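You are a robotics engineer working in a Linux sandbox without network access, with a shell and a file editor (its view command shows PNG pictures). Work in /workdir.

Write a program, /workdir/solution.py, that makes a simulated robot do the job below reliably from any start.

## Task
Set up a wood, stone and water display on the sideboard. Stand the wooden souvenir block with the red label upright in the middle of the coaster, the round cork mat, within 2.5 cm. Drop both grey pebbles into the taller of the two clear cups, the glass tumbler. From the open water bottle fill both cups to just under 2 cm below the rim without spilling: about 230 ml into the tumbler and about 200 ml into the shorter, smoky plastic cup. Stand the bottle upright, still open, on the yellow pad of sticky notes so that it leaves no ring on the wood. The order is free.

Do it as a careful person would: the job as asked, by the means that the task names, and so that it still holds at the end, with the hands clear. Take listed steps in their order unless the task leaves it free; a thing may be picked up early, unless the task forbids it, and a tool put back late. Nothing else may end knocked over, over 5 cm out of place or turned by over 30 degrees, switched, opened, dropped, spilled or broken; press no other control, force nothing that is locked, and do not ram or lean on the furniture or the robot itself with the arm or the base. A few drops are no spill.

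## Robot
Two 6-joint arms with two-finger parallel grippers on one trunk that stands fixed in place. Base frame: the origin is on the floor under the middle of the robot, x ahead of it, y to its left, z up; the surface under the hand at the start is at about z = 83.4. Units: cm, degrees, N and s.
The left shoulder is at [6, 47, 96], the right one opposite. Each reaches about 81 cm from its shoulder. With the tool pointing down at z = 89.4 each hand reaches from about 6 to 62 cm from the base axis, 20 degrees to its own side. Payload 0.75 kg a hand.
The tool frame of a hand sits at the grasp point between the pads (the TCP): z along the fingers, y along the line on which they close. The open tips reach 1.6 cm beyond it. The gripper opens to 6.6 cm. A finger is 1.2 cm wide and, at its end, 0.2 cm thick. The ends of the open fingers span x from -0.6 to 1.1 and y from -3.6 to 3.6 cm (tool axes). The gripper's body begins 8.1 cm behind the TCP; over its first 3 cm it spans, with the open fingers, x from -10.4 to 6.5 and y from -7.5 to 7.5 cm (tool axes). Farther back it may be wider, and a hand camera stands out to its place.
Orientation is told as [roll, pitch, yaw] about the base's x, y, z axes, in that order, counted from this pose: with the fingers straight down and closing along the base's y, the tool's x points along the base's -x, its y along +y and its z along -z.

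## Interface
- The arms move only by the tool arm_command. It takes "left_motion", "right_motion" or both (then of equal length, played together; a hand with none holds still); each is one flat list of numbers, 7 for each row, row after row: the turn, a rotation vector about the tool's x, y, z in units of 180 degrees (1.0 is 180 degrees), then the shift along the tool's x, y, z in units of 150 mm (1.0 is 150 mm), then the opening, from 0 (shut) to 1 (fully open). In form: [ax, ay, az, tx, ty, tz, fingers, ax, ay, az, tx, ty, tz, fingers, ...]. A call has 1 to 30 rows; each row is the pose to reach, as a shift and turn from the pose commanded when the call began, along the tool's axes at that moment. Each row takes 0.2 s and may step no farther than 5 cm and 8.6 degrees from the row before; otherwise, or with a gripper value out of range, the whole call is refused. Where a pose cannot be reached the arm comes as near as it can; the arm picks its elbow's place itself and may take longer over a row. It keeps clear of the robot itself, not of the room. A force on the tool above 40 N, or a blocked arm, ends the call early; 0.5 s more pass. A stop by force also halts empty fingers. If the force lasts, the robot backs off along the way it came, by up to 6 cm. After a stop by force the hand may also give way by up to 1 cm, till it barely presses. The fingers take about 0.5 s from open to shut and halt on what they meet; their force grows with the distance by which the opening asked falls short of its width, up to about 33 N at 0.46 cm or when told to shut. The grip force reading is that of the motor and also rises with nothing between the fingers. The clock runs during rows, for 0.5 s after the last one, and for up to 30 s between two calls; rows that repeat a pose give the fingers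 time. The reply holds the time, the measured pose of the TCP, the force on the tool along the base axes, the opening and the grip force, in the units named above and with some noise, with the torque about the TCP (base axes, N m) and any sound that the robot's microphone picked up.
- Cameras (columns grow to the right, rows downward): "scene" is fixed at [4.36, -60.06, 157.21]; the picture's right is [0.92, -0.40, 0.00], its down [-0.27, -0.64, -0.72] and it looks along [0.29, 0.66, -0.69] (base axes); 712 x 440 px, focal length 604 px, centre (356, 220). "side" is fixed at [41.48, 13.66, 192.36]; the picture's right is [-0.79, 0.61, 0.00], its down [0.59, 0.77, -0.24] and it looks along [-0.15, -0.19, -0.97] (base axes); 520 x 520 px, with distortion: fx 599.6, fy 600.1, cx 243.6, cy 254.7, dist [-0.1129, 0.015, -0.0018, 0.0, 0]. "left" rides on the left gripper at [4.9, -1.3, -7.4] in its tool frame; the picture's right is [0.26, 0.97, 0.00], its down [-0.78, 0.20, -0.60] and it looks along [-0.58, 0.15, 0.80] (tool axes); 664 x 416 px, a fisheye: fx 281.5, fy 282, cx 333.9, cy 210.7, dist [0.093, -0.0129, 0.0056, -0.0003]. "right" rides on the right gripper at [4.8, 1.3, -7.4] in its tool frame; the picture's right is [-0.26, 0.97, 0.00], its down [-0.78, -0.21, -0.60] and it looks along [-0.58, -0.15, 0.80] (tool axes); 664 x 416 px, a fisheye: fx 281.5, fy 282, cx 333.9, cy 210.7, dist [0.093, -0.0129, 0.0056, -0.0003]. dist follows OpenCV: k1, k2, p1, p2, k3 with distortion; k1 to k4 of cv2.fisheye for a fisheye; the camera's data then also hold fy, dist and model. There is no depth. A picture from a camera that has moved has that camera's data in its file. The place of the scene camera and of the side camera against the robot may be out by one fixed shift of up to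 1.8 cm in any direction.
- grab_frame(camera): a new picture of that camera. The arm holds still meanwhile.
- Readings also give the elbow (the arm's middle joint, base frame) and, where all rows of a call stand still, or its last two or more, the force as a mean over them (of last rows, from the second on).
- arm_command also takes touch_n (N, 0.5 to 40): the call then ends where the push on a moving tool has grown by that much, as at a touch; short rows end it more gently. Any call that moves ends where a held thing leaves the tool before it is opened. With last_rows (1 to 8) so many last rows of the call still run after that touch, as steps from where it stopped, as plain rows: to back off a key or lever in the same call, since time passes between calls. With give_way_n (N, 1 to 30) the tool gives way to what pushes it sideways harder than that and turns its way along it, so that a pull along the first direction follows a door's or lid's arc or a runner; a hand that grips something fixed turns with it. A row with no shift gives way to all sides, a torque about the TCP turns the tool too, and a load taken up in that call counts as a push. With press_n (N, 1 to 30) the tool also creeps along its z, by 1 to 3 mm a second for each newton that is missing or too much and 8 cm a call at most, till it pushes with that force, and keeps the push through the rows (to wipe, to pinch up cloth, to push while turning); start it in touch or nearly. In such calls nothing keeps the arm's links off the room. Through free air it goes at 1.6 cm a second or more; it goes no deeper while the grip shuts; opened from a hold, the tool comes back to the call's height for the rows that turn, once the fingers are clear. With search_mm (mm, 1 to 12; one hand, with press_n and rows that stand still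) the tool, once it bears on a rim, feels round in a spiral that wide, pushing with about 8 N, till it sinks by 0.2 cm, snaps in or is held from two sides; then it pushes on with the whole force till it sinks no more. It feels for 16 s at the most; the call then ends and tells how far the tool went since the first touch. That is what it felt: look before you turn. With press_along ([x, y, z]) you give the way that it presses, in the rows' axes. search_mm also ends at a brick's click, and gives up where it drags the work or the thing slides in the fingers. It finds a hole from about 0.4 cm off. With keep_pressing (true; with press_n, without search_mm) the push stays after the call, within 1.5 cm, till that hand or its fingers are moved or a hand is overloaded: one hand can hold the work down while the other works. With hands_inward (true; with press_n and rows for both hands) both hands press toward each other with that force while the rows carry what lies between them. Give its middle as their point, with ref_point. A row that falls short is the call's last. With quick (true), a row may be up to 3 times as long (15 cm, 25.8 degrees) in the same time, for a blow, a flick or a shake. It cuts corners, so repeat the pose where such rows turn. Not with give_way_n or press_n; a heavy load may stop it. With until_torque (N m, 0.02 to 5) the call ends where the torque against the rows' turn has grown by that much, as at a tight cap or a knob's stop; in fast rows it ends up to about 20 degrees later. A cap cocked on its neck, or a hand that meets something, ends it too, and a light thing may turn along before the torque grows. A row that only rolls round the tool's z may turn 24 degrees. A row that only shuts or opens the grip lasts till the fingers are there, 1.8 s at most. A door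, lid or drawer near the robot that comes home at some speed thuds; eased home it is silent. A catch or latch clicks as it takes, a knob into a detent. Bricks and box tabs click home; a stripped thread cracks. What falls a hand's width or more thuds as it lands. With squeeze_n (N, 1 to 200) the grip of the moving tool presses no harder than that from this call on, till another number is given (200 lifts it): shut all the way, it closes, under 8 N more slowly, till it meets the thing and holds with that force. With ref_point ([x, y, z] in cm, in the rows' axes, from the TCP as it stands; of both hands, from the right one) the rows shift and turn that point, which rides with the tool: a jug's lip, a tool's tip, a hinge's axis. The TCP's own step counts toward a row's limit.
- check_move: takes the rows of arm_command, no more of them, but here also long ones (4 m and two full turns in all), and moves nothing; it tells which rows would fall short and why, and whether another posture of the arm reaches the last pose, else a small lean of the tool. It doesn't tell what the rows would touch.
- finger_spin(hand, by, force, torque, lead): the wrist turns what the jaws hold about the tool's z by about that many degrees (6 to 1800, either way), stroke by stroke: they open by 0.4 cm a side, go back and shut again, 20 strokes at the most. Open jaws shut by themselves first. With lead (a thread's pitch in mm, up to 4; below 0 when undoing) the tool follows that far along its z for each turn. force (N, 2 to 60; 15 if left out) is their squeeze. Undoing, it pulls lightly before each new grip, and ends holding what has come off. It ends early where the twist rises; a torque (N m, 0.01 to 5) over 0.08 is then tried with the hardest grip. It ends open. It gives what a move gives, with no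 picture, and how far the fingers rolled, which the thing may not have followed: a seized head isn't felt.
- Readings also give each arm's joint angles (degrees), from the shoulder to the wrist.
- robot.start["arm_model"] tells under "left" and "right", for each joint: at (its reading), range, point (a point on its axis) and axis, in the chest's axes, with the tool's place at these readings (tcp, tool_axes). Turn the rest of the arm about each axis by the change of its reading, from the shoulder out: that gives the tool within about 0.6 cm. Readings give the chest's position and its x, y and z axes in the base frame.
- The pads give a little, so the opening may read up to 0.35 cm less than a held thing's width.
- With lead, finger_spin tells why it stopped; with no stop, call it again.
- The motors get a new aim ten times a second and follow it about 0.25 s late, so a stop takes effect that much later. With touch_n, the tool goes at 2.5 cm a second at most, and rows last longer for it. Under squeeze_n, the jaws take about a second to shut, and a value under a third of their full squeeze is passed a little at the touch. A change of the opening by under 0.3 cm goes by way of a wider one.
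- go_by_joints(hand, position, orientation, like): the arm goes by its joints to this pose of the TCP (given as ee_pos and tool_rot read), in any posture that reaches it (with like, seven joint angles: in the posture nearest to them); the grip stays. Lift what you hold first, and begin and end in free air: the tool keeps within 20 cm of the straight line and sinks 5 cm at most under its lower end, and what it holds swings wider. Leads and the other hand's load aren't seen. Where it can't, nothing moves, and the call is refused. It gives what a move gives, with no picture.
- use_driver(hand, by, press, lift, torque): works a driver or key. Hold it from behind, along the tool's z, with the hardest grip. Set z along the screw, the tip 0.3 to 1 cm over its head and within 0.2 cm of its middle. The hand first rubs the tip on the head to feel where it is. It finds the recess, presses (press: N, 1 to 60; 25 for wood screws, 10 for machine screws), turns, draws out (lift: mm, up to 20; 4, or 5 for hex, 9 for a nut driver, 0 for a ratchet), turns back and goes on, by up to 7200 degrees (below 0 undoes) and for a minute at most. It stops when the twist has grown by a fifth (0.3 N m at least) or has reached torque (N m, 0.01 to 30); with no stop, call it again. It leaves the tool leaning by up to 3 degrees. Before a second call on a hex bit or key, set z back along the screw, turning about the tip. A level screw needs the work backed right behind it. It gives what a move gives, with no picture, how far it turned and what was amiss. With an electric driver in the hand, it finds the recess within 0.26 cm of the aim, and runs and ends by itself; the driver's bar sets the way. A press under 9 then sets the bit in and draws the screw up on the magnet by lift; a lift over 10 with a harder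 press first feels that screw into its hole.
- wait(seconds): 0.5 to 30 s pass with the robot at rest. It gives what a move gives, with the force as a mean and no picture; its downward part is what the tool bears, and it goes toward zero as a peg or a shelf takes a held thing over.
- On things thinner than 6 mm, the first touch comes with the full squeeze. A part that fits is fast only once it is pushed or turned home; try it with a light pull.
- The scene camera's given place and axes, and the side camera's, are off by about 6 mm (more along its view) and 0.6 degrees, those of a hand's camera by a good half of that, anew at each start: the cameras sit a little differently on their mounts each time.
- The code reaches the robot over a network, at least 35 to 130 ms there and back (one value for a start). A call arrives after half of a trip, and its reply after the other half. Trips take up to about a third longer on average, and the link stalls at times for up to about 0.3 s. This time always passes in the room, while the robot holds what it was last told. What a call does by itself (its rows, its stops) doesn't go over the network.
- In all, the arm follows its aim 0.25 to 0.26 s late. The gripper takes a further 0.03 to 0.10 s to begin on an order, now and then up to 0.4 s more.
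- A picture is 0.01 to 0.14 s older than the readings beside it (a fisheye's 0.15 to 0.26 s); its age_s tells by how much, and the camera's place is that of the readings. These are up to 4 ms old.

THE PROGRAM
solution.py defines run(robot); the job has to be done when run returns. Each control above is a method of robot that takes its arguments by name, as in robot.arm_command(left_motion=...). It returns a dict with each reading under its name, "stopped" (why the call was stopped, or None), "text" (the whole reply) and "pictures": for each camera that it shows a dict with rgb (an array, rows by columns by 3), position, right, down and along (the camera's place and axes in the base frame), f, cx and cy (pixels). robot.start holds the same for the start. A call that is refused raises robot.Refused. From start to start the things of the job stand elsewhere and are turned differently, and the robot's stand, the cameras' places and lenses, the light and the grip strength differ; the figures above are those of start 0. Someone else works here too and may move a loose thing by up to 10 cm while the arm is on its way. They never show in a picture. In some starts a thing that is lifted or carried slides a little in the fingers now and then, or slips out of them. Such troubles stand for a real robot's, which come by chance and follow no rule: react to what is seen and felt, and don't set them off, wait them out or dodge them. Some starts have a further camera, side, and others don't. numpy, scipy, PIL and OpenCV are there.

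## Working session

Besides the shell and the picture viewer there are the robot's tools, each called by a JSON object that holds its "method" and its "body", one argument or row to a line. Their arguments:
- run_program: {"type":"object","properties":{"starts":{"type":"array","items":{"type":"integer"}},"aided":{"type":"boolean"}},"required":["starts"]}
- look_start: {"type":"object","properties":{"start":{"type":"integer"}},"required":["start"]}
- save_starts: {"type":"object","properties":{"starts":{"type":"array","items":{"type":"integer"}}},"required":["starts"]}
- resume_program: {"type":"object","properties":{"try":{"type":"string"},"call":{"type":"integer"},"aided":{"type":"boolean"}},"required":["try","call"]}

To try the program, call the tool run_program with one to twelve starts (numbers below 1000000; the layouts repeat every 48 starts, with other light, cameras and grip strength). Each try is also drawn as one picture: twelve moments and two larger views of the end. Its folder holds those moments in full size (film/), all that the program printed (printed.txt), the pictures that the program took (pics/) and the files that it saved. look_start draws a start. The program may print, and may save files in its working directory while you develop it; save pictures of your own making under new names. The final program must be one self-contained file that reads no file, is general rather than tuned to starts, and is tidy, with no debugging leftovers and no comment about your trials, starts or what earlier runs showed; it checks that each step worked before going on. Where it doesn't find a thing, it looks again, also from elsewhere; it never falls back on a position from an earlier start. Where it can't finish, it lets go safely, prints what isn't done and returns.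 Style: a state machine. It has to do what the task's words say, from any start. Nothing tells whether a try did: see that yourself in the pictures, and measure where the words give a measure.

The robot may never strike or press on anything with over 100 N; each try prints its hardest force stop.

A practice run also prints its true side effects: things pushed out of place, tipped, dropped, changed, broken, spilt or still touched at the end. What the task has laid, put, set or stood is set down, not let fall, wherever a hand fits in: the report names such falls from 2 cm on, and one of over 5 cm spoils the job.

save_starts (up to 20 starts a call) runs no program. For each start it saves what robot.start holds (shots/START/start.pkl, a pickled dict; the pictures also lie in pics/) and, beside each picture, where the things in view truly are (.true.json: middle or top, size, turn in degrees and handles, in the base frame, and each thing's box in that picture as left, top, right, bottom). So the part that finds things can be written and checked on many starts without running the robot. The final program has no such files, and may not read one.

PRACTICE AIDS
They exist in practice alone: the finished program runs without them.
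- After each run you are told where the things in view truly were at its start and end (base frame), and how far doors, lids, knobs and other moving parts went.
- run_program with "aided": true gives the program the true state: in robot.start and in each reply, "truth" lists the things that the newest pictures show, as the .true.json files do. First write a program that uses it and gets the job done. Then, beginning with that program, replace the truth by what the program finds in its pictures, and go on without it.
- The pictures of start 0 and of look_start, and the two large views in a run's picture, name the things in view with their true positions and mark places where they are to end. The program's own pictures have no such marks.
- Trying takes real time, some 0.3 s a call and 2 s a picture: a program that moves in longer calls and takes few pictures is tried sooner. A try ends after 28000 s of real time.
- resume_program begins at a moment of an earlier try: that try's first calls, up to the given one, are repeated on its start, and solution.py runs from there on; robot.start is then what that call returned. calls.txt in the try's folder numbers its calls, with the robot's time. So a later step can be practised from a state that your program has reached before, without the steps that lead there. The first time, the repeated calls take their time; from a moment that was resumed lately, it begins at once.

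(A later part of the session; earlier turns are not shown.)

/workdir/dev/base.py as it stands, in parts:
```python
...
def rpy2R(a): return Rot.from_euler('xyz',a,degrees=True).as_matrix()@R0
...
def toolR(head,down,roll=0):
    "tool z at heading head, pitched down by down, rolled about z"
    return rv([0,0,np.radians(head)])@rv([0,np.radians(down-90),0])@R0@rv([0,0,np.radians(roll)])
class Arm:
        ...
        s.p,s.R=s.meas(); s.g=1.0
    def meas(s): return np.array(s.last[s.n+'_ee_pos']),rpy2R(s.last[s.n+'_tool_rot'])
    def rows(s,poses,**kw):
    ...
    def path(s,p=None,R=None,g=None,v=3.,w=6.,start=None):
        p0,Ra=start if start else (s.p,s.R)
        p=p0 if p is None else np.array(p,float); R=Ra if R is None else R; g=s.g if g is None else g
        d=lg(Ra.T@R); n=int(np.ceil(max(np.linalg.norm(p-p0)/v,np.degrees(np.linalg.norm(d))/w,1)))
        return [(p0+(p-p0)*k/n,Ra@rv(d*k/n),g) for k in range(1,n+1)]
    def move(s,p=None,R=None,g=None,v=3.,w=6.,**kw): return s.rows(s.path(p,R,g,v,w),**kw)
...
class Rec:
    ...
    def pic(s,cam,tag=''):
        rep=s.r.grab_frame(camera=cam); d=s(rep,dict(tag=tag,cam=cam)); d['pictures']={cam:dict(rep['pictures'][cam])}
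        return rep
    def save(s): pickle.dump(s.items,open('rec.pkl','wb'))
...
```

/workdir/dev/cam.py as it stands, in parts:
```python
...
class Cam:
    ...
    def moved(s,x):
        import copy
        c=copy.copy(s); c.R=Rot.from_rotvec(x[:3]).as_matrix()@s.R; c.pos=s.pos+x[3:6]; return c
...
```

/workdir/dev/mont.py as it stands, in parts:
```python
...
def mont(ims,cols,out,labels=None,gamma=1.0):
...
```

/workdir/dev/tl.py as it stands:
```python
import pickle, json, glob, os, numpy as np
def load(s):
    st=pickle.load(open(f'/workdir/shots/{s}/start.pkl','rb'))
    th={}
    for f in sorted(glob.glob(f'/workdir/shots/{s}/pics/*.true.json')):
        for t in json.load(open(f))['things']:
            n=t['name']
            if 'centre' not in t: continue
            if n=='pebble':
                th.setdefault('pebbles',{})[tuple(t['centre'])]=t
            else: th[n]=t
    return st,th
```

View /workdir/v/a.png

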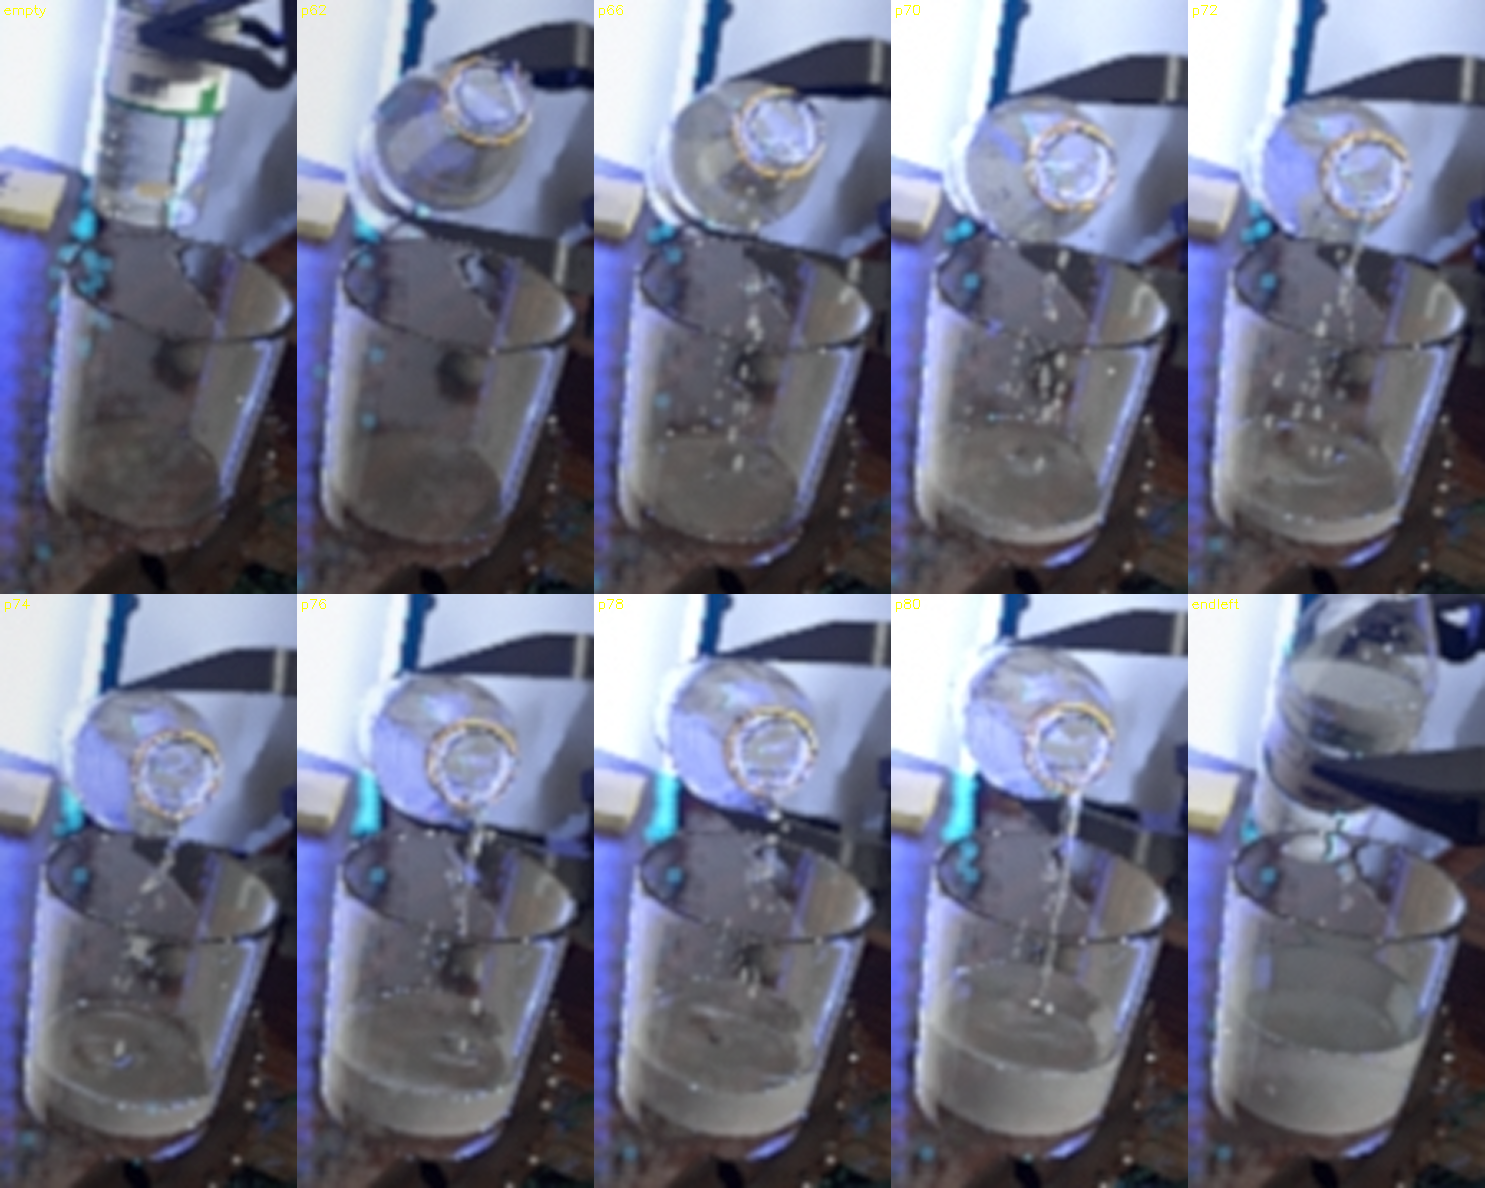

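```bash
cd /workdir
cat > dev/e4.py <<'E'
def run(robot):
    rec=Rec(robot); t0=time.time()
    try:
        rec(robot.start,dict(tag='start'))
        r=Arm(robot,'right',rec); l=Arm(robot,'left',rec)
        l.move([24,40,119],toolR(0,85))
        for i,(x,y,z,h,d) in enumerate([(28,-46,116,0,85),(28,-30,116,0,85),(28,-14,116,0,85),(26,0,116,0,85),(38,-12,115,0,100),(40,-26,115,0,100),(40,-42,115,0,100),(24,-38,108,20,70),(22,-22,106,20,70)]):
            r.move([x,y,z],toolR(h,d),v=4); rec.pic('right',f'r{i}')
        r.move([26,-30,116],toolR(0,85),g=0,v=4); rec.pic('right','rshut'); r.move([24,-46,118],g=1,v=4)
        for i,(x,y,z,h,d) in enumerate([(26,30,116,0,85),(26,14,116,0,85),(28,-2,116,0,85),(24,-6,110,-35,70),(20,8,106,-10,65)]):
            l.move([x,y,z],toolR(h,d),v=4); rec.pic('left',f'l{i}')
        l.move([24,40,119],toolR(0,85),v=4)
        rec.pic('scene','scene'); rec.pic('side','side')
        print(time.time()-t0)
    finally: rec.save()
E
cat dev/base.py dev/e4.py > solution.py
```

```text
(no output)
```

{"method": "run_program", "body": {
  "starts": [100,101,102,103],
  "aided": true
}}

```text
start 100: the program ran to its end; ended at 29 s after 35 calls; force stops 0; side effects: none; picture: runs/007_start100/film.png
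truly, at the start (base frame, cm): wooden souvenir block middle [37.5, -5.5, 89.7], turned -90.0 degrees; coaster top [35.1, 9.2, 84.0], turned -124.0 degrees; pebble middle [45.3, -36.2, 84.1], turned -6.0 degrees; tumbler middle [36.6, -20.4, 88.0], turned 30.0 degrees; pebble middle [31.0, -32.3, 84.1], turned 99.0 degrees; water bottle middle [42.2, -43.8, 94.1], turned 169.0 degrees; clear pen cup middle [54.2, -25.1, 87.2], turned 163.0 degrees; sticky notes middle [53.9, -44.0, 83.9], turned 123.0 degrees; model ship middle [45.2, 58.0, 103.6], turned -90.0 degrees; right light bar button middle [52.2, -59.3, 95.6], slid to -0.0 (shut 0.0, open 0.3); forest picture block middle [39.5, 49.7, 87.4], turned -90.0 degrees; lid middle [47.0, -52.2, 84.1], turned -90.0 degrees; brass trophy middle [50.0, -8.1, 93.1], turned -90.0 degrees
truly, at the end (base frame, cm): wooden souvenir block middle [37.5, -5.5, 89.7], turned -90.0 degrees; coaster top [35.1, 9.2, 84.0], turned -124.0 degrees; pebble middle [45.3, -36.2, 84.1], turned -6.0 degrees; tumbler middle [36.6, -20.4, 88.0], turned 30.0 degrees; pebble middle [31.0, -32.3, 84.1], turned 99.0 degrees; water bottle middle [42.2, -43.8, 94.1], turned 169.0 degrees; clear pen cup middle [54.2, -25.1, 87.2], turned 163.0 degrees; sticky notes middle [53.9, -44.0, 83.9], turned 123.0 degrees; model ship middle [45.2, 58.0, 103.6], turned -90.0 degrees; forest picture block middle [39.5, 49.7, 87.4], turned -90.0 degrees; right light bar button middle [52.2, -59.3, 95.6], slid to -0.0 (shut 0.0, open 0.3); lid middle [47.0, -52.2, 84.1], turned -90.0 degrees
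truly, parts that move: right light bar button slides from 0 (shut) to 3 (open) mm: -0 at the start, -0 to -0 on the way, -0 at the end; keepsake chest lid turns from 0 (shut) to 92 (open) degrees: -0 at the start, -0 to -0 on the way, -0 at the end; keepsake chest drawer slides from 0 (shut) to 90 (open) mm: 0 at the start, 0 to 0 on the way, 0 at the end; sideboard drawer slides from 0 (shut) to 195 (open) mm: 0 at the start, 0 to 0 on the way, 0 at the end
['right hand out of reach, approached as far as the arm can: row 3 (row 3: joint 5 at its end (1 is at the shoulder); short by 2.4 cm and 0.0 degrees)']
STOP None
['right hand out of reach, approached as far as the arm can: row 2 (row 2: joint 5 at its end (1 is at the shoulder); short by 3.3 cm and 4.0 degrees)']
STOP None
['left hand out of reach, approached as far as the arm can: row 3 (row 3: joint 5 at its end (1 is at the shoulder); short by 1.5 cm and 0.0 degrees)']
STOP None
74.07985496520996

start 101: the program ran to its end; ended at 32 s after 35 calls; force stops 0; side effects: none; picture: runs/007_start101/film.png
truly, at the start (base frame, cm): wooden souvenir block middle [41.3, 13.1, 89.7], turned -90.0 degrees; coaster top [36.8, 28.5, 84.0], turned -77.0 degrees; pebble middle [34.2, -10.1, 84.1], turned -154.0 degrees; tumbler middle [39.0, -2.4, 88.0], turned -90.0 degrees; pebble middle [40.4, -17.1, 84.1], turned -147.0 degrees; water bottle middle [38.4, -24.2, 94.1], turned 115.0 degrees; clear pen cup middle [49.4, -2.9, 87.2], turned 27.0 degrees; sticky notes middle [52.8, -20.1, 83.9], turned -63.0 degrees; camera middle [53.5, 25.0, 101.1], turned -90.0 degrees; brass trophy middle [55.0, 13.7, 93.1], turned -90.0 degrees; coaster middle [36.8, 28.5, 83.7], turned -77.0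 degrees; keepsake chest lid middle [55.4, 29.4, 95.4], turned to -0.0 degrees (shut 0.0, open 92.0); lid middle [52.0, -30.4, 84.1], turned -90.0 degrees; keepsake chest drawer middle [53.6, 29.4, 85.7], slid to 0.0 (shut 0.0, open 9.0); sideboard drawer middle [44.1, 15.8, 73.6], slid to 0.0 (shut 0.0, open 19.5); keepsake chest middle [55.7, 29.4, 89.0], turned -90.0 degrees
truly, at the end (base frame, cm): wooden souvenir block middle [41.3, 13.1, 89.7], turned -90.0 degrees; coaster top [36.8, 28.5, 84.0], turned -77.0 degrees; pebble middle [34.2, -10.1, 84.1], turned -154.0 degrees; tumbler middle [39.0, -2.4, 88.0], turned -90.0 degrees; pebble middle [40.4, -17.1, 84.1], turned -147.0 degrees; water bottle middle [38.4, -24.2, 94.1], turned 115.0 degrees; clear pen cup middle [49.4, -2.9, 87.2], turned 27.0 degrees; sticky notes middle [52.8, -20.1, 83.9], turned -63.0 degrees; camera middle [53.5, 25.0, 101.1], turned -90.0 degrees; coaster middle [36.8, 28.5, 83.7], turned -77.0 degrees; right light bar button middle [57.2, -49.3, 95.6], slid to -0.0 (shut 0.0, open 0.3); keepsake chest lid middle [55.4, 29.4, 95.4], turned to -0.0 degrees (shut 0.0, open 92.0); model ship middle [50.3, 67.9, 103.6], turned -90.0 degrees; forest picture block middle [44.5, 59.7, 87.4], turned -90.0 degrees
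truly, parts that move: keepsake chest lid turns from 0 (shut) to 92 (open) degrees: -0 at the start, -0 to -0 on the way, -0 at the end; keepsake chest drawer slides from 0 (shut) to 90 (open) mm: 0 at the start, 0 to 0 on the way, 0 at the end; sideboard drawer slides from 0 (shut) to 195 (open) mm: 0 at the start, 0 to 0 on the way, 0 at the end; right light bar button slides from 0 (shut) to 3 (open) mm: -0 at the start, -0 to -0 on the way, -0 at the end
['right hand out of reach, approached as far as the arm can: row 3 (row 3: joint 5 at its end (1 is at the shoulder); short by 2.1 cm and 0.0 degrees)']
STOP None
['right hand out of reach, approached as far as the arm can: row 1 (row 1: joint 5 at its end (1 is at the shoulder); short by 1.0 cm and 1.0 degrees)']
STOP None
['left hand out of reach, approached as far as the arm can: row 3 (row 3: joint 5 at its end (1 is at the shoulder); short by 1.2 cm and 0.0 degrees)']
STOP None
81.73822951316833

start 102: the program ran to its end; ended at 30 s after 35 calls; force stops 0; side effects: none; picture: runs/007_start102/film.png
truly, at the start (base frame, cm): wooden souvenir block middle [36.7, 4.9, 89.7], turned -90.0 degrees; coaster top [32.1, 26.4, 84.0], turned -29.0 degrees; pebble middle [46.8, -20.2, 84.1], turned 4.0 degrees; tumbler middle [38.4, -10.0, 88.0], turned 177.0 degrees; pebble middle [50.3, -30.3, 84.1], turned 179.0 degrees; water bottle middle [33.4, -21.2, 94.1], turned -161.0 degrees; clear pen cup middle [49.5, -7.1, 87.2], turned -59.0 degrees; sticky notes middle [53.7, -22.3, 83.9], turned -179.0 degrees; camera middle [48.5, 16.6, 101.1], turned -90.0 degrees; keepsake chest lid middle [50.4, 21.0, 95.4], turned to -0.0 degrees (shut 0.0, open 92.0); brass trophy middle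 [50.0, 5.3, 93.1], turned -90.0 degrees; coaster middle [32.1, 26.4, 83.7], turned -29.0 degrees; keepsake chest middle [50.7, 21.0, 89.0], turned -90.0 degrees; keepsake chest drawer middle [48.6, 21.0, 85.7], slid to 0.0 (shut 0.0, open 9.0); lid middle [47.0, -38.8, 84.1], turned -90.0 degrees; sideboard drawer middle [39.1, 5.8, 73.6], slid to 0.0 (shut 0.0, open 19.5)
truly, at the end (base frame, cm): wooden souvenir block middle [36.7, 4.9, 89.7], turned -90.0 degrees; coaster top [32.1, 26.4, 84.0], turned -29.0 degrees; pebble middle [46.8, -20.2, 84.1], turned 4.0 degrees; tumbler middle [38.4, -10.0, 88.0], turned 177.0 degrees; pebble middle [50.3, -30.3, 84.1], turned 179.0 degrees; water bottle middle [33.4, -21.2, 94.1], turned -161.0 degrees; clear pen cup middle [49.5, -7.1, 87.2], turned -59.0 degrees; sticky notes middle [53.7, -22.3, 83.9], turned -179.0 degrees; model ship middle [45.2, 58.0, 103.6], turned -90.0 degrees; forest picture block middle [39.5, 49.7, 87.4], turned -90.0 degrees; right light bar button middle [52.2, -59.3, 95.6], slid to -0.0 (shut 0.0, open 0.3); coaster middle [32.1, 26.4, 83.7], turned -29.0 degrees; camera middle [48.5, 16.6, 101.1], turned -90.0 degrees; keepsake chest lid middle [50.4, 21.0, 95.4], turned to -0.0 degrees (shut 0.0, open 92.0); lid middle [47.0, -38.8, 84.1], turned -90.0 degrees
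truly, parts that move: keepsake chest lid turns from 0 (shut) to 92 (open) degrees: -0 at the start, -0 to -0 on the way, -0 at the end; keepsake chest drawer slides from 0 (shut) to 90 (open) mm: 0 at the start, 0 to 0 on the way, 0 at the end; sideboard drawer slides from 0 (shut) to 195 (open) mm: 0 at the start, 0 to 0 on the way, 0 at the end; right light bar button slides from 0 (shut) to 3 (open) mm: -0 at the start, -0 to -0 on the way, -0 at the end
['right hand out of reach, approached as far as the arm can: row 3 (row 3: joint 5 at its end (1 is at the shoulder); short by 2.6 cm and 0.0 degrees)']
STOP None
['right hand out of reach, approached as far as the arm can: row 2 (row 2: joint 5 at its end (1 is at the shoulder); short by 2.1 cm and 3.0 degrees)']
STOP None
['left hand out of reach, approached as far as the arm can: row 3 (row 3: joint 5 at its end (1 is at the shoulder); short by 1.1 cm and 0.0 degrees)']
STOP None
82.2448799610138

start 103: the program ran to its end; ended at 29 s after 35 calls; force stops 0; side effects: none; picture: runs/007_start103/film.png
truly, at the start (base frame, cm): wooden souvenir block middle [42.7, -6.3, 89.7], turned -90.0 degrees; coaster top [39.4, 14.3, 84.0], turned -40.0 degrees; pebble middle [38.9, -29.8, 84.1], turned 123.0 degrees; tumbler middle [39.0, -22.1, 88.0], turned -90.0 degrees; pebble middle [35.6, -34.6, 84.1], turned -126.0 degrees; water bottle middle [43.5, -40.8, 94.1], turned -165.0 degrees; clear pen cup middle [49.6, -22.6, 87.2], turned 90.0 degrees; sticky notes middle [55.0, -35.6, 83.9], turned 179.0 degrees; model ship middle [50.3, 57.9, 103.6], turned -90.0 degrees; forest picture block middle [44.5, 49.7, 87.4], turned -90.0 degrees; lid middle [52.0, -50.1, 84.1], turned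 -90.0 degrees; right light bar button middle [57.2, -59.3, 95.6], slid to -0.0 (shut 0.0, open 0.3)
truly, at the end (base frame, cm): wooden souvenir block middle [42.7, -6.3, 89.7], turned -90.0 degrees; coaster top [39.4, 14.3, 84.0], turned -40.0 degrees; pebble middle [38.9, -29.8, 84.1], turned 123.0 degrees; tumbler middle [39.0, -22.1, 88.0], turned -90.0 degrees; pebble middle [35.6, -34.6, 84.1], turned -126.0 degrees; water bottle middle [43.5, -40.8, 94.1], turned -165.0 degrees; clear pen cup middle [49.6, -22.6, 87.2], turned 90.0 degrees; sticky notes middle [55.0, -35.6, 83.9], turned 179.0 degrees; model ship middle [50.3, 57.9, 103.6], turned -90.0 degrees; forest picture block middle [44.5, 49.7, 87.4], turned -90.0 degrees; right light bar button middle [57.2, -59.3, 95.6], slid to -0.0 (shut 0.0, open 0.3); lid middle [52.0, -50.1, 84.1], turned -90.0 degrees
truly, parts that move: right light bar button slides from 0 (shut) to 3 (open) mm: -0 at the start, -0 to -0 on the way, -0 at the end; keepsake chest lid turns from 0 (shut) to 92 (open) degrees: -0 at the start, -0 to -0 on the way, -0 at the end; keepsake chest drawer slides from 0 (shut) to 90 (open) mm: 0 at the start, 0 to 0 on the way, 0 at the end; sideboard drawer slides from 0 (shut) to 195 (open) mm: 0 at the start, 0 to 0 on the way, 0 at the end
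['right hand out of reach, approached as far as the arm can: row 3 (row 3: joint 5 at its end (1 is at the shoulder); short by 2.2 cm and 0.0 degrees)']
STOP None
['right hand out of reach, approached as far as the arm can: row 1 (row 1: joint 5 at its end (1 is at the shoulder); short by 1.1 cm and 1.0 degrees)']
STOP None
['left hand out of reach, approached as far as the arm can: row 3 (row 3: joint 5 at its end (1 is at the shoulder); short by 1.9 cm and 0.0 degrees)']
STOP None
72.3650233745575
```

```bash
cd /workdir; ls runs; df -h . | tail -1; du -sh runs/*
```

```text
004_start2
005_start2
006_start2
007_start100
007_start101
007_start102
007_start103
/dev/vda        252G  1.9G   80G   3% /
20M	runs/004_start2
12M	runs/005_start2
47M	runs/006_start2
26M	runs/007_start100
26M	runs/007_start101
25M	runs/007_start102
26M	runs/007_start103
```

```bash
cd /workdir
python3 - <<'E'
import sys; sys.path.insert(0,'/workdir/dev')
from tl import *; from mont import *
rec=pickle.load(open('runs/007_start102/rec.pkl','rb'))
P={r['extra']['tag']:list(r['pictures'].values())[0]['rgb'][:,:,::-1] for r in rec if r['pictures']}
k=['r1','r2','r5','r8','rshut','l1','l2','l3']
mont([P[i] for i in k],2,'v/a.png',k,.8)
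E
```

```text
(no output)
```

View /workdir/v/a.png

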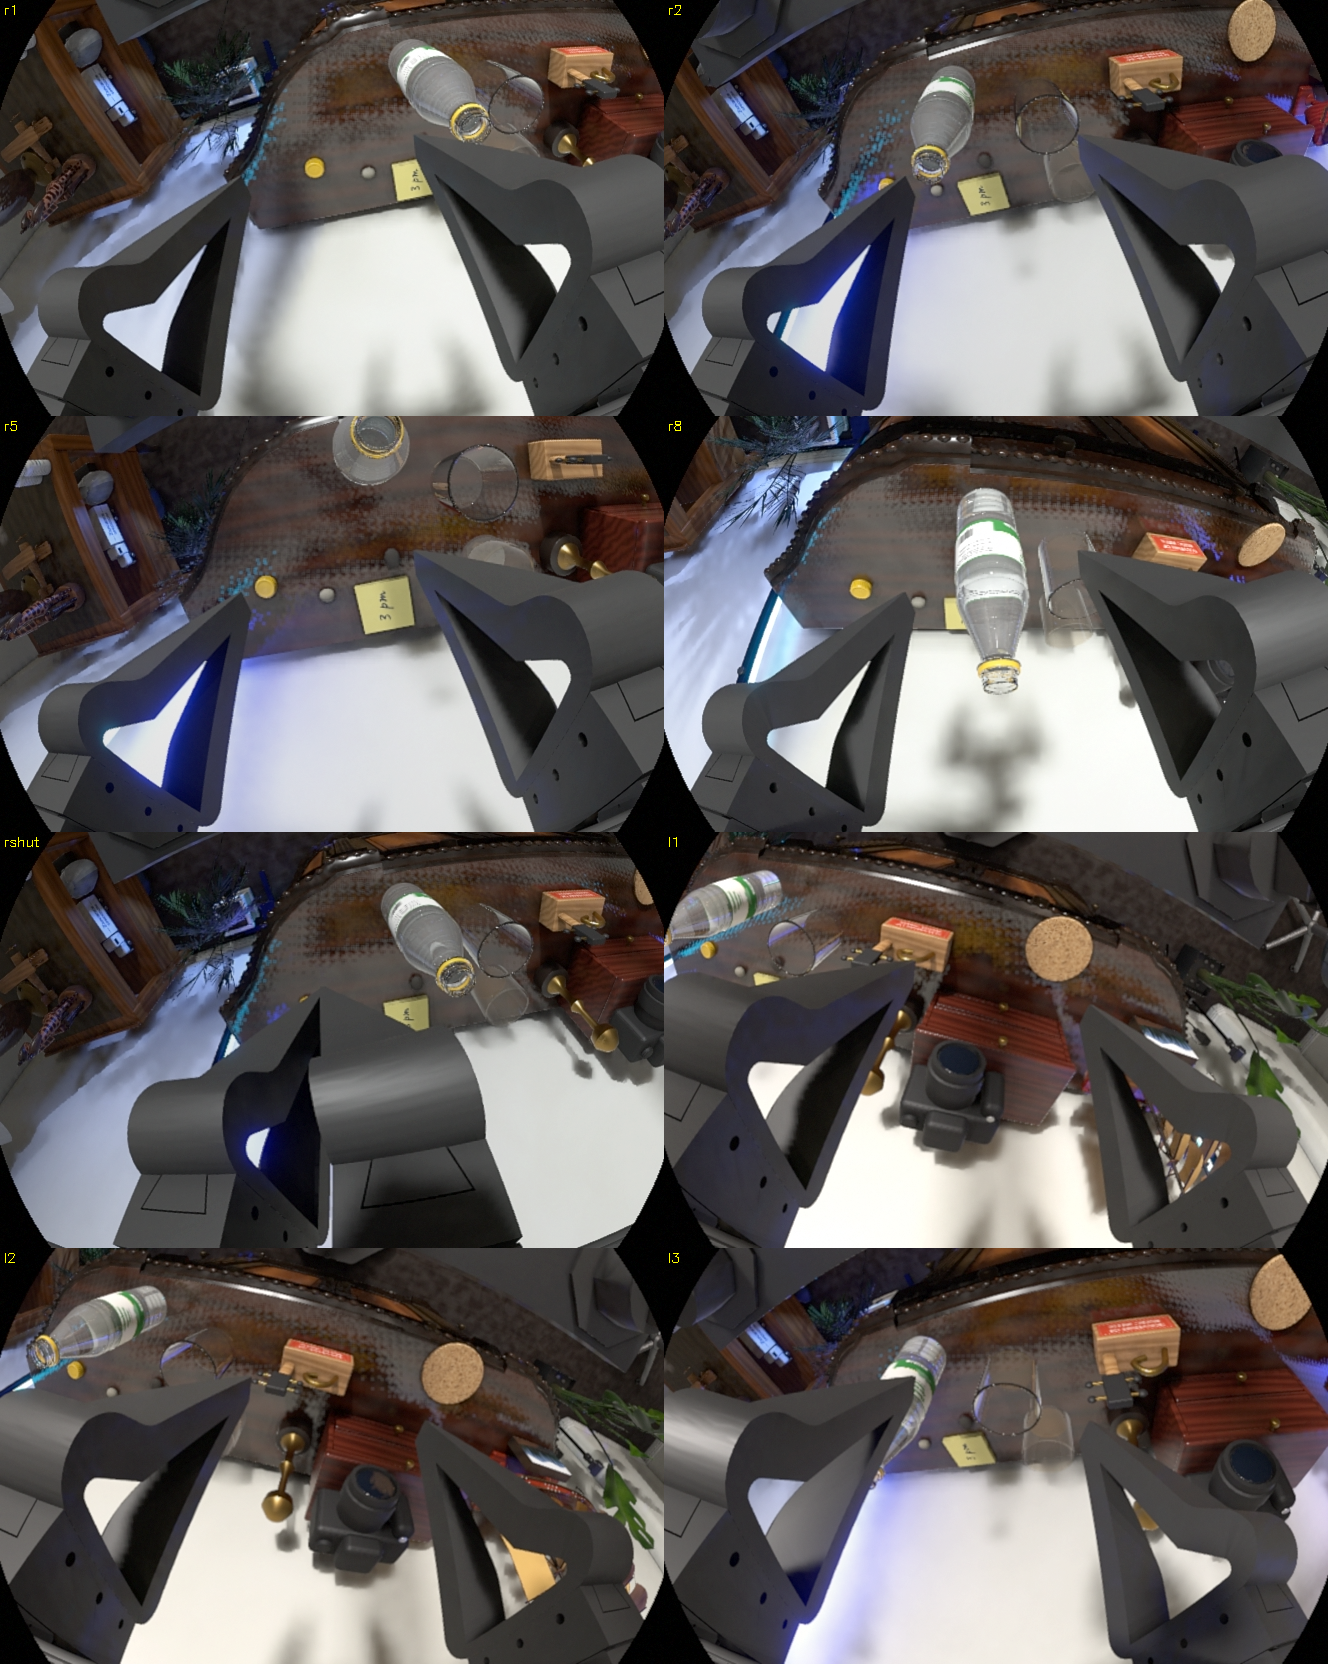

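```bash
cd /workdir; python3 - <<'E'
import sys; sys.path.insert(0,'/workdir/dev')
from tl import *; from mont import *; from cam import *; from base import *
np.set_printoptions(precision=4,suppress=True,linewidth=160)
# mean gradient picture over all starts, nominal calibration
rec=pickle.load(open('runs/007_start102/rec.pkl','rb'))
R={r['extra']['tag']:r for r in rec if r['pictures']}
for t,h in (('r1','right'),('r5','right'),('l1','left'),('l3','left')):
    C=Cam(R[t]['pictures'][h]); Rt=rpy2R(R[t][h+'_tool_rot']); print(Rt.T@(C.pos-R[t][h+'_ee_pos']),(Rt.T@C.R).T.ravel())
im=np.mean([R[f'r{i}']['pictures']['right']['rgb'] for i in range(9)],0)[:,:,::-1]
out=[]
for a in (im,R['rshut']['pictures']['right']['rgb'][:,:,::-1]):
    a=cv2.resize((255*(a[110:]/255)**.6).astype(np.uint8),None,fx=2.2,fy=2.2,interpolation=cv2.INTER_CUBIC)
    for u in range(0,664,50):
        for v in range(150,416,50):
            p=(int((u+.5)*2.2),int((v-110+.5)*2.2)); cv2.circle(a,p,2,(0,0,255),-1)
            if v==150: cv2.putText(a,str(u),(p[0]-10,12),0,.4,(0,255,255))
            if u==0: cv2.putText(a,str(v),(p[0]+3,p[1]),0,.4,(0,255,255))
    out.append(a)
mont(out,1,'v/a.png')
E
```

```text
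Traceback (most recent call last):
  File "<stdin>", line 8, in <module>
KeyError: 'right_tool_rot'
```

View /workdir/v/a.png

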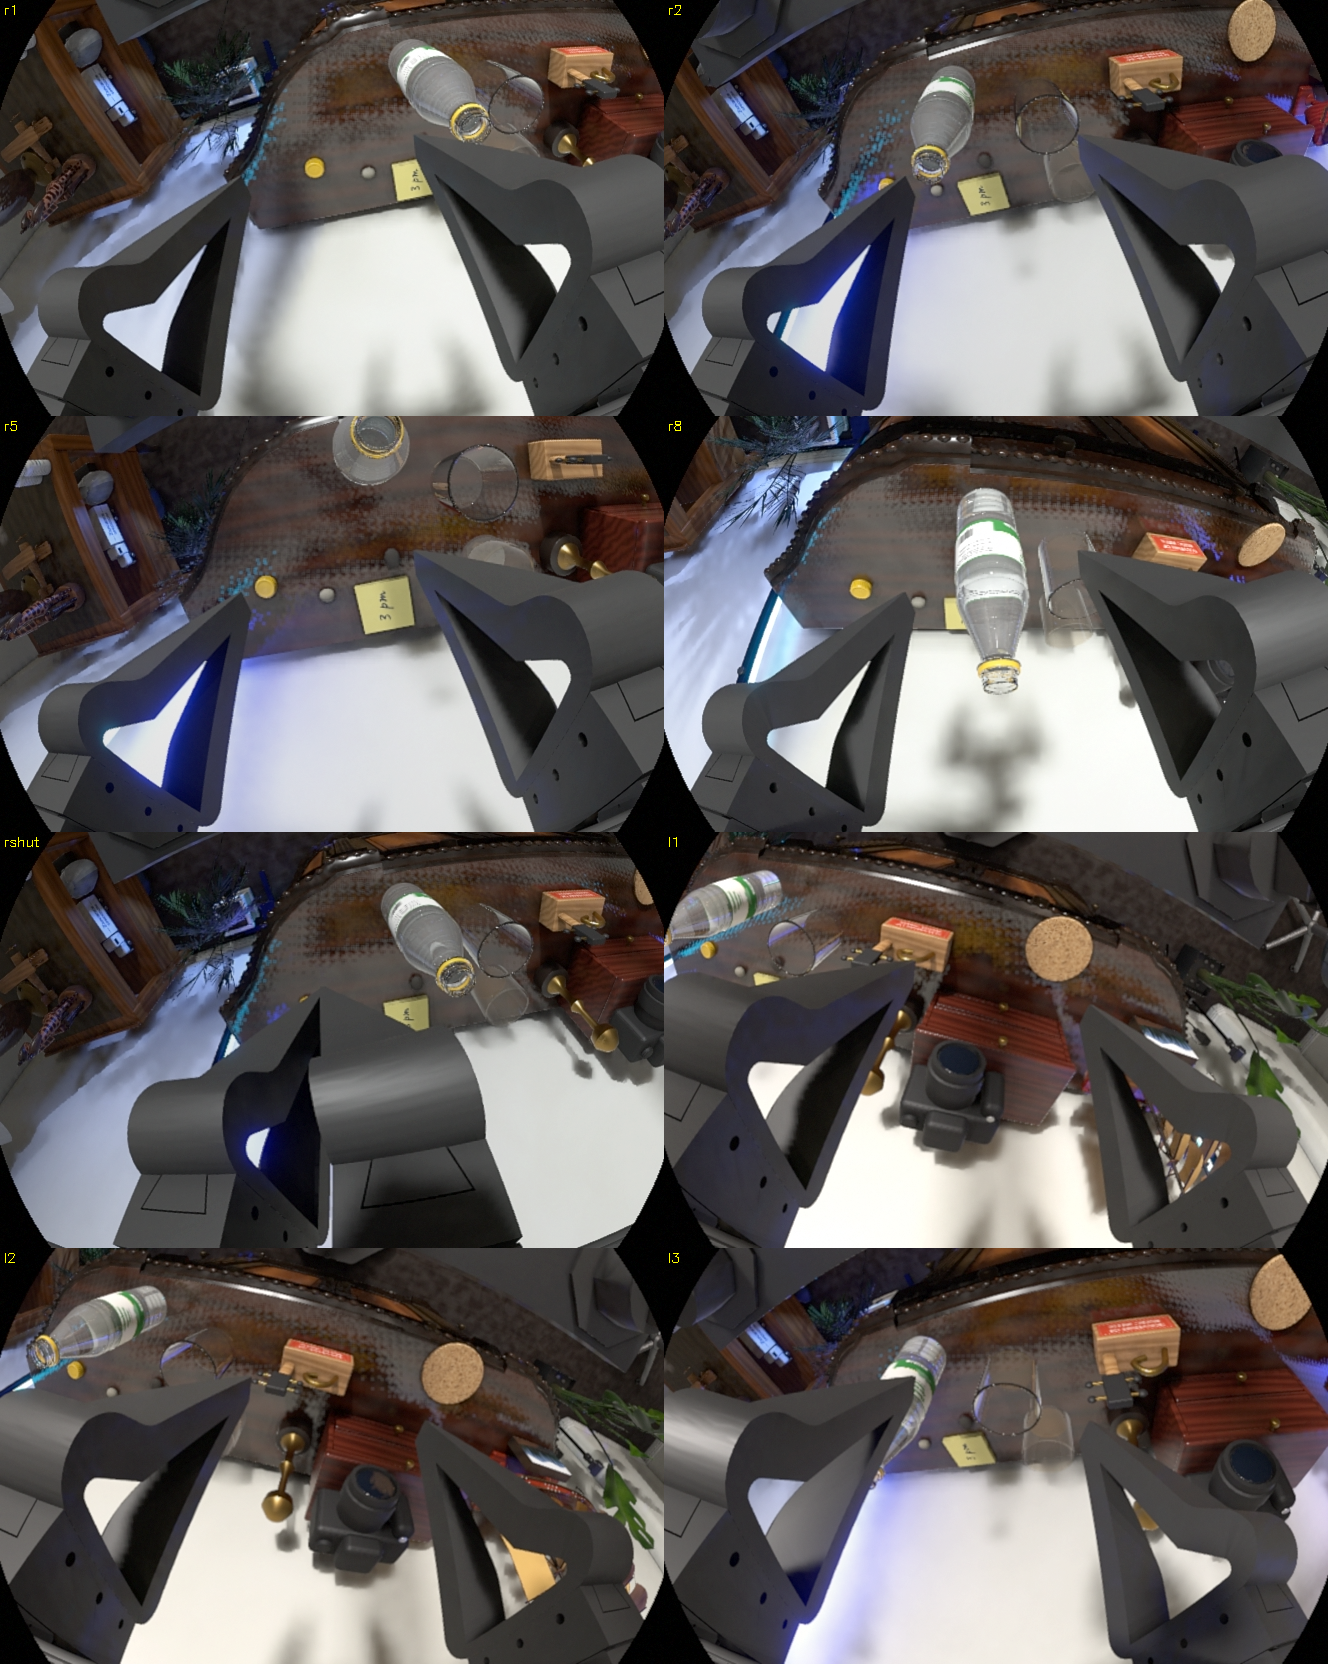

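```bash
cd /workdir; rm -f v/a.png; python3 - <<'E'
import sys; sys.path.insert(0,'/workdir/dev')
from tl import *; from mont import *; from cam import *; from base import *
np.set_printoptions(precision=4,suppress=True,linewidth=160)
for h in('right','left'):
    A=[]
    for s in range(60):
        st,_=load(s); C=Cam(st['pictures'][h]); Rt=rpy2R(st[h+'_tool_rot']); A.append(np.r_[Rt.T@(C.pos-st[h+'_ee_pos']),(Rt.T@C.R).T.ravel(),C.f,C.c,C.d])
    print(np.mean(A,0),np.std(A,0),sep='\n')
rec=pickle.load(open('runs/007_start102/rec.pkl','rb'))
R={r['extra']['tag']:r for r in rec if r['pictures']}
im=np.mean([R[f'r{i}']['pictures']['right']['rgb'] for i in range(9)],0)[:,:,::-1]
out=[]
for a in (im,R['rshut']['pictures']['right']['rgb'][:,:,::-1]):
    a=cv2.resize((255*(a[110:]/255)**.6).astype(np.uint8),None,fx=2,fy=2,interpolation=cv2.INTER_CUBIC)
    for u in range(0,664,50):
        for v in range(150,416,50):
            p=(int((u+.5)*2),int((v-110+.5)*2)); cv2.circle(a,p,2,(0,0,255),-1)
            if v==150: cv2.putText(a,str(u),(p[0]-10,12),0,.4,(0,255,255))
            if u==0: cv2.putText(a,str(v),(p[0]+3,p[1]),0,.4,(0,255,255))
    out.append(a)
mont(out,1,'v/a.png')
E
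```

```text
[  4.8597   1.2792  -7.4153  -0.2559   0.9667  -0.0001  -0.7758  -0.2054  -0.5965  -0.5767  -0.1526   0.8026 281.5    282.     333.9    210.7      0.093
  -0.0129   0.0056  -0.0003]
[0.1054 0.106  0.0205 0.0011 0.0003 0.001  0.0006 0.0011 0.0007 0.0007 0.001  0.0005 0.     0.     0.     0.     0.     0.     0.     0.    ]
[  4.8562  -1.2877  -7.4304   0.256    0.9667   0.      -0.7758   0.2055  -0.5965  -0.5766   0.1527   0.8026 281.5    282.     333.9    210.7      0.093
  -0.0129   0.0056  -0.0003]
[0.0721 0.0643 0.0466 0.0009 0.0002 0.0009 0.0006 0.0009 0.0007 0.0007 0.0009 0.0005 0.     0.     0.     0.     0.     0.     0.     0.    ]
```

View /workdir/v/a.png

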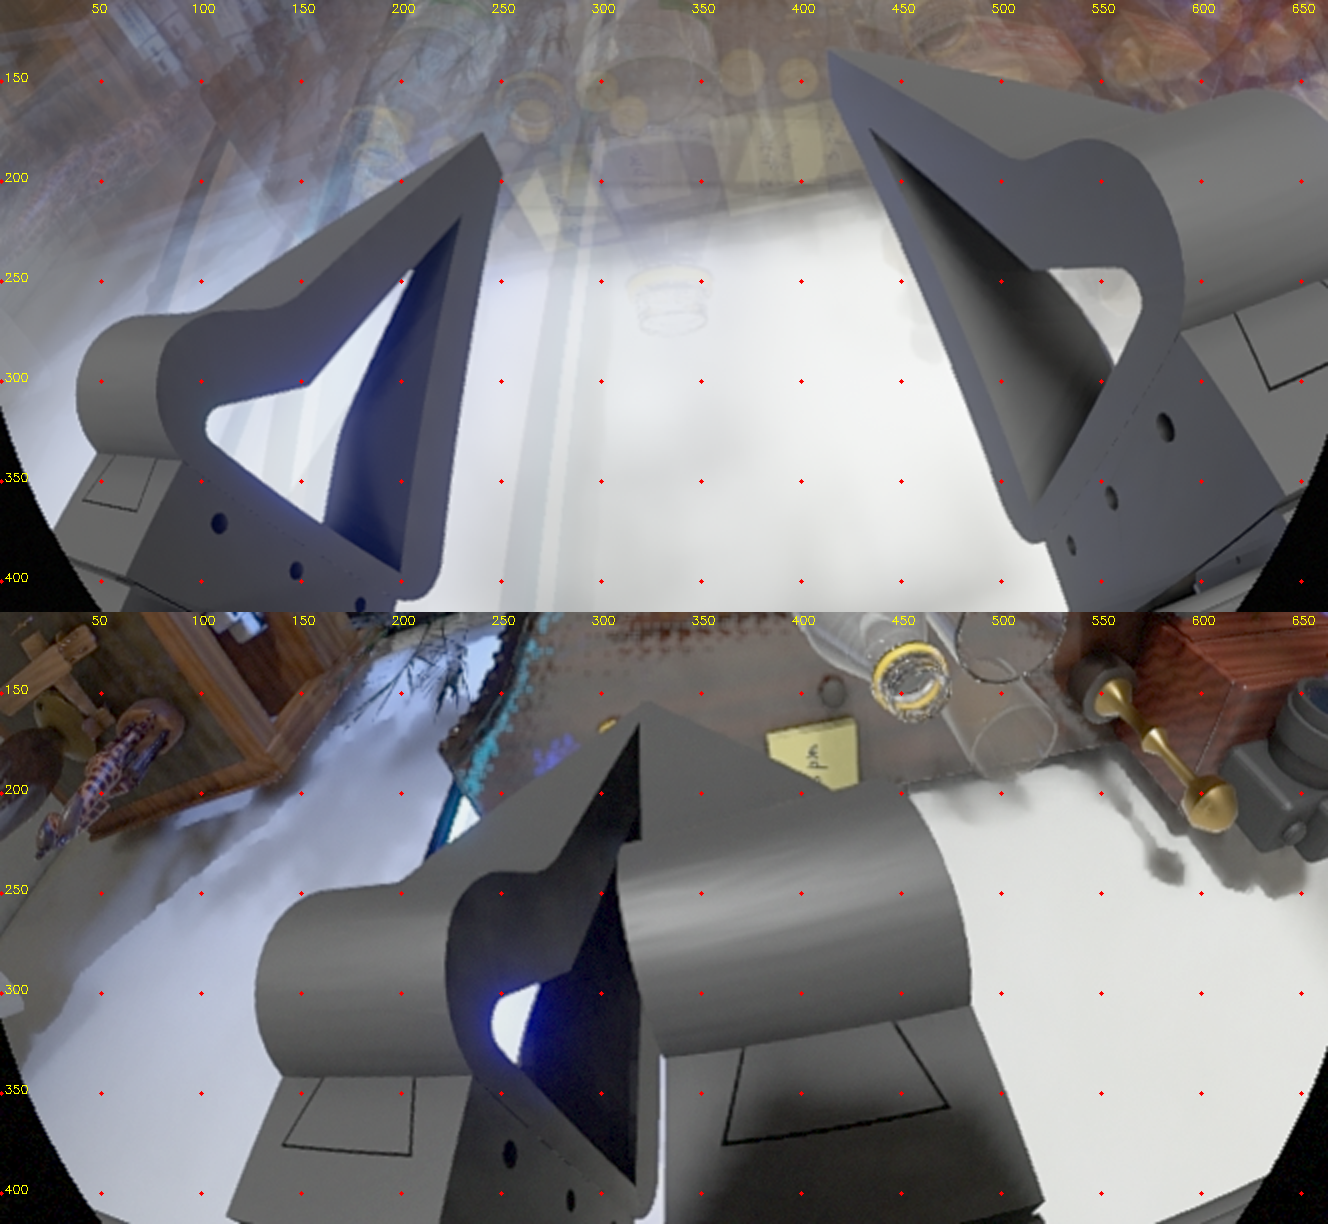

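```bash
cd /workdir; cat > dev/t3.py <<'E'
import sys; sys.path.insert(0,'/workdir/dev')
from tl import *; from cam import *; from base import *
from scipy.optimize import least_squares
np.set_printoptions(precision=2,suppress=True,linewidth=160)
rec=pickle.load(open('runs/007_start102/rec.pkl','rb'))
st=rec[0]; R={r['extra']['tag']:r for r in rec if r['pictures']}
j=json.load(open('runs/007_start102/pics/000_right.json')); C=Cam(j); Rt=rpy2R(st['right_tool_rot'])
C.pos=Rt.T@(C.pos-st['right_ee_pos']); C.R=Rt.T@C.R; print(C.pos,[r['right_grip_width'] for r in rec if 'right_grip_width' in r][9:13])
O={'A':{(-1,1):(241,176),(1,1):(413,134),(-1,0):(321,155)},'B':{(-1,1):(250,196),(1,1):(415,157)},'C':{(-1,1):(230,217),(1,1):(434,173)},
'D':{(-1,1):(154,302),(1,1):(516,244),(-1,0):(285,289)},'E':{(-1,1):(200,396),(1,1):(517,360),(-1,0):(317,396)},
'S1':{(-1,1):(109,371),(1,1):(582,323),(-1,0):(254,381)},'S2':{(-1,1):(147,395),(1,1):(555,358),(-1,0):(285,404)},
'Bo':{(-1,1):(48,336),(-1,0):(141,342),(1,0):(485,306)},'Bi':{(-1,1):(91,340),(1,1):(590,275),(-1,0):(235,342),(1,0):(332,332)},
'Ko':{(-1,1):(95,266),(1,1):(578,166),(-1,0):(200,245),(1,0):(412,199)},'Ki':{(-1,1):(146,260),(1,1):(510,190),(-1,0):(272,238)},
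'F':{(-1,1):(220,390),(1,1):(503,367),(-1,0):(328,395)},'G':{(-1,1):(198,411),(1,1):(522,380)},'Co':{(-1,0):(113,412),(1,0):(521,404)},
'Hc':{(-1,1):(102,323),(1,1):(570,258),(-1,0):(245,315)},'Tp':{(-1,1):(110,265),(1,1):(548,179),(-1,0):(248,239)},'Tm':{(-1,1):(78,302),(1,1):(591,245),(-1,0):(222,290)}}
K=list(O)
def res(x):
    c=C.moved(np.r_[0,0,0,0,x[0],0]); r=[]
    for i,k in enumerate(K):
        p=x[2+3*i:5+3*i]
        for (s,o),uv in O[k].items(): r+=list(c.px([p[0],s*(p[1]+(3.3 if o else x[1])),p[2]])-uv)
    return np.array(r)
o=least_squares(res,np.r_[0,0,np.tile([0,1,-3.],len(K))],loss='soft_l1'); print(o.x[:2],np.std(o.fun))
for i,k in enumerate(K): print(k,o.x[2+3*i:5+3*i])
E
python3 dev/t3.py
```

```text
[ 5.01  1.24 -7.44] [6.59, 6.59, 0.01, 6.6]
[ 0.41 -0.33] 3.4666588629349193
A [0.47 0.37 2.74]
B [-0.28  0.15  2.25]
C [-0.02  0.39  0.49]
D [ 0.82  0.84 -3.92]
E [-2.12  1.02 -5.14]
S1 [ 1.03  1.02 -5.9 ]
S2 [-0.18  0.98 -5.91]
Bo [ 1.74  3.07 -5.56]
Bi [ 1.72  1.06 -5.56]
Ko [ 1.82  2.61 -3.22]
Ki [ 1.56  0.96 -3.15]
F [-2.97  0.92 -4.87]
G [-2.08  0.91 -5.63]
Co [ 1.72  3.06 -6.84]
Hc [ 1.74  0.99 -5.13]
Tp [ 2.34  0.92 -4.02]
Tm [ 2.43  0.99 -5.16]
```

```bash
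cd /workdir; sed -i 's/c=C.moved(np.r_\[0,0,0,0,x\[0\],0\])/c=C.moved(np.r_[x[-2],0,x[-1],0,x[0],0])/; s/(3.3 if o else x\[1\])/(3.3 if o else 0)/; s/np.tile(\[0,1,-3.\],len(K))\]/np.tile([0,1,-3.],len(K)),0,0]/' dev/t3.py; cat >> dev/t3.py <<'E'
print(np.degrees(o.x[-2:])); i=0
for k in K:
    n=2*len(O[k]); print(k,np.round(o.fun[i:i+n],1),end='; '); i+=n
E
python3 dev/t3.py
```

```text
[ 5.01  1.24 -7.44] [6.59, 6.59, 0.01, 6.6]
[ 0.2  -1.18] 2.9138987672640257
A [0.82 0.09 1.92]
B [ 0.17 -0.16  1.39]
C [ 0.41  0.06 -0.21]
D [ 1.15  0.5  -4.2 ]
E [-1.6   0.66 -5.33]
S1 [ 1.3   0.69 -6.01]
S2 [ 0.18  0.65 -6.02]
Bo [ 1.99  2.49 -5.72]
Bi [ 2.03  0.66 -5.74]
Ko [ 2.14  2.04 -3.64]
Ki [ 1.83  0.62 -3.49]
F [-2.44  0.61 -5.05]
G [-1.67  0.65 -5.74]
Co [ 2.    2.48 -6.89]
Hc [ 1.96  0.64 -5.32]
Tp [ 2.52  0.64 -4.26]
Tm [ 2.6   0.66 -5.34]
[ 0.03 -0.69]
A [-0.  -0.8  3.4  0.3  1.2 -0.1]; B [-0.2 -1.3  0.1  1.1]; C [-0.1 -0.3  0.1  0.3]; D [-0.   0.5 -0.1  0.4 -0.3 -0.8]; E [ 0.  -1.2 -0.   2.6 -0.3 -0.3]; S1 [ 0.1  0.3  0.8 -0.1  0.6 -0.3]; S2 [ 0.1 -0.1  0.8  0.2  0.5 -0.3]; Bo [-0.5  0.2  0.4  0.3  0.  -0.4]; Bi [-1.8 -0.4 -0.1  0.4  0.7 -1.2  0.4  0.6]; Ko [ 3.8 -3.2  1.7  0.4 -0.8 -1.6 -0.2  2.1]; Ki [-0.1  0.7 -1.   0.  -0.9 -0.2]; F [ 0.   5.8  0.4 -1.   0.5 -0.3]; G [ 0.1 -0.8  0.1  0.6]; Co [-0.1  0.3 -0.1 -0.2]; Hc [ 0.1  0.   0.1 -2.3  0.4  1.6]; Tp [-0.4 -0.7 -9.1  0.9 -3.1  0.2]; Tm [ -0.2   1.6  -4.6 -24.6  -0.6   1.2]; 
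```

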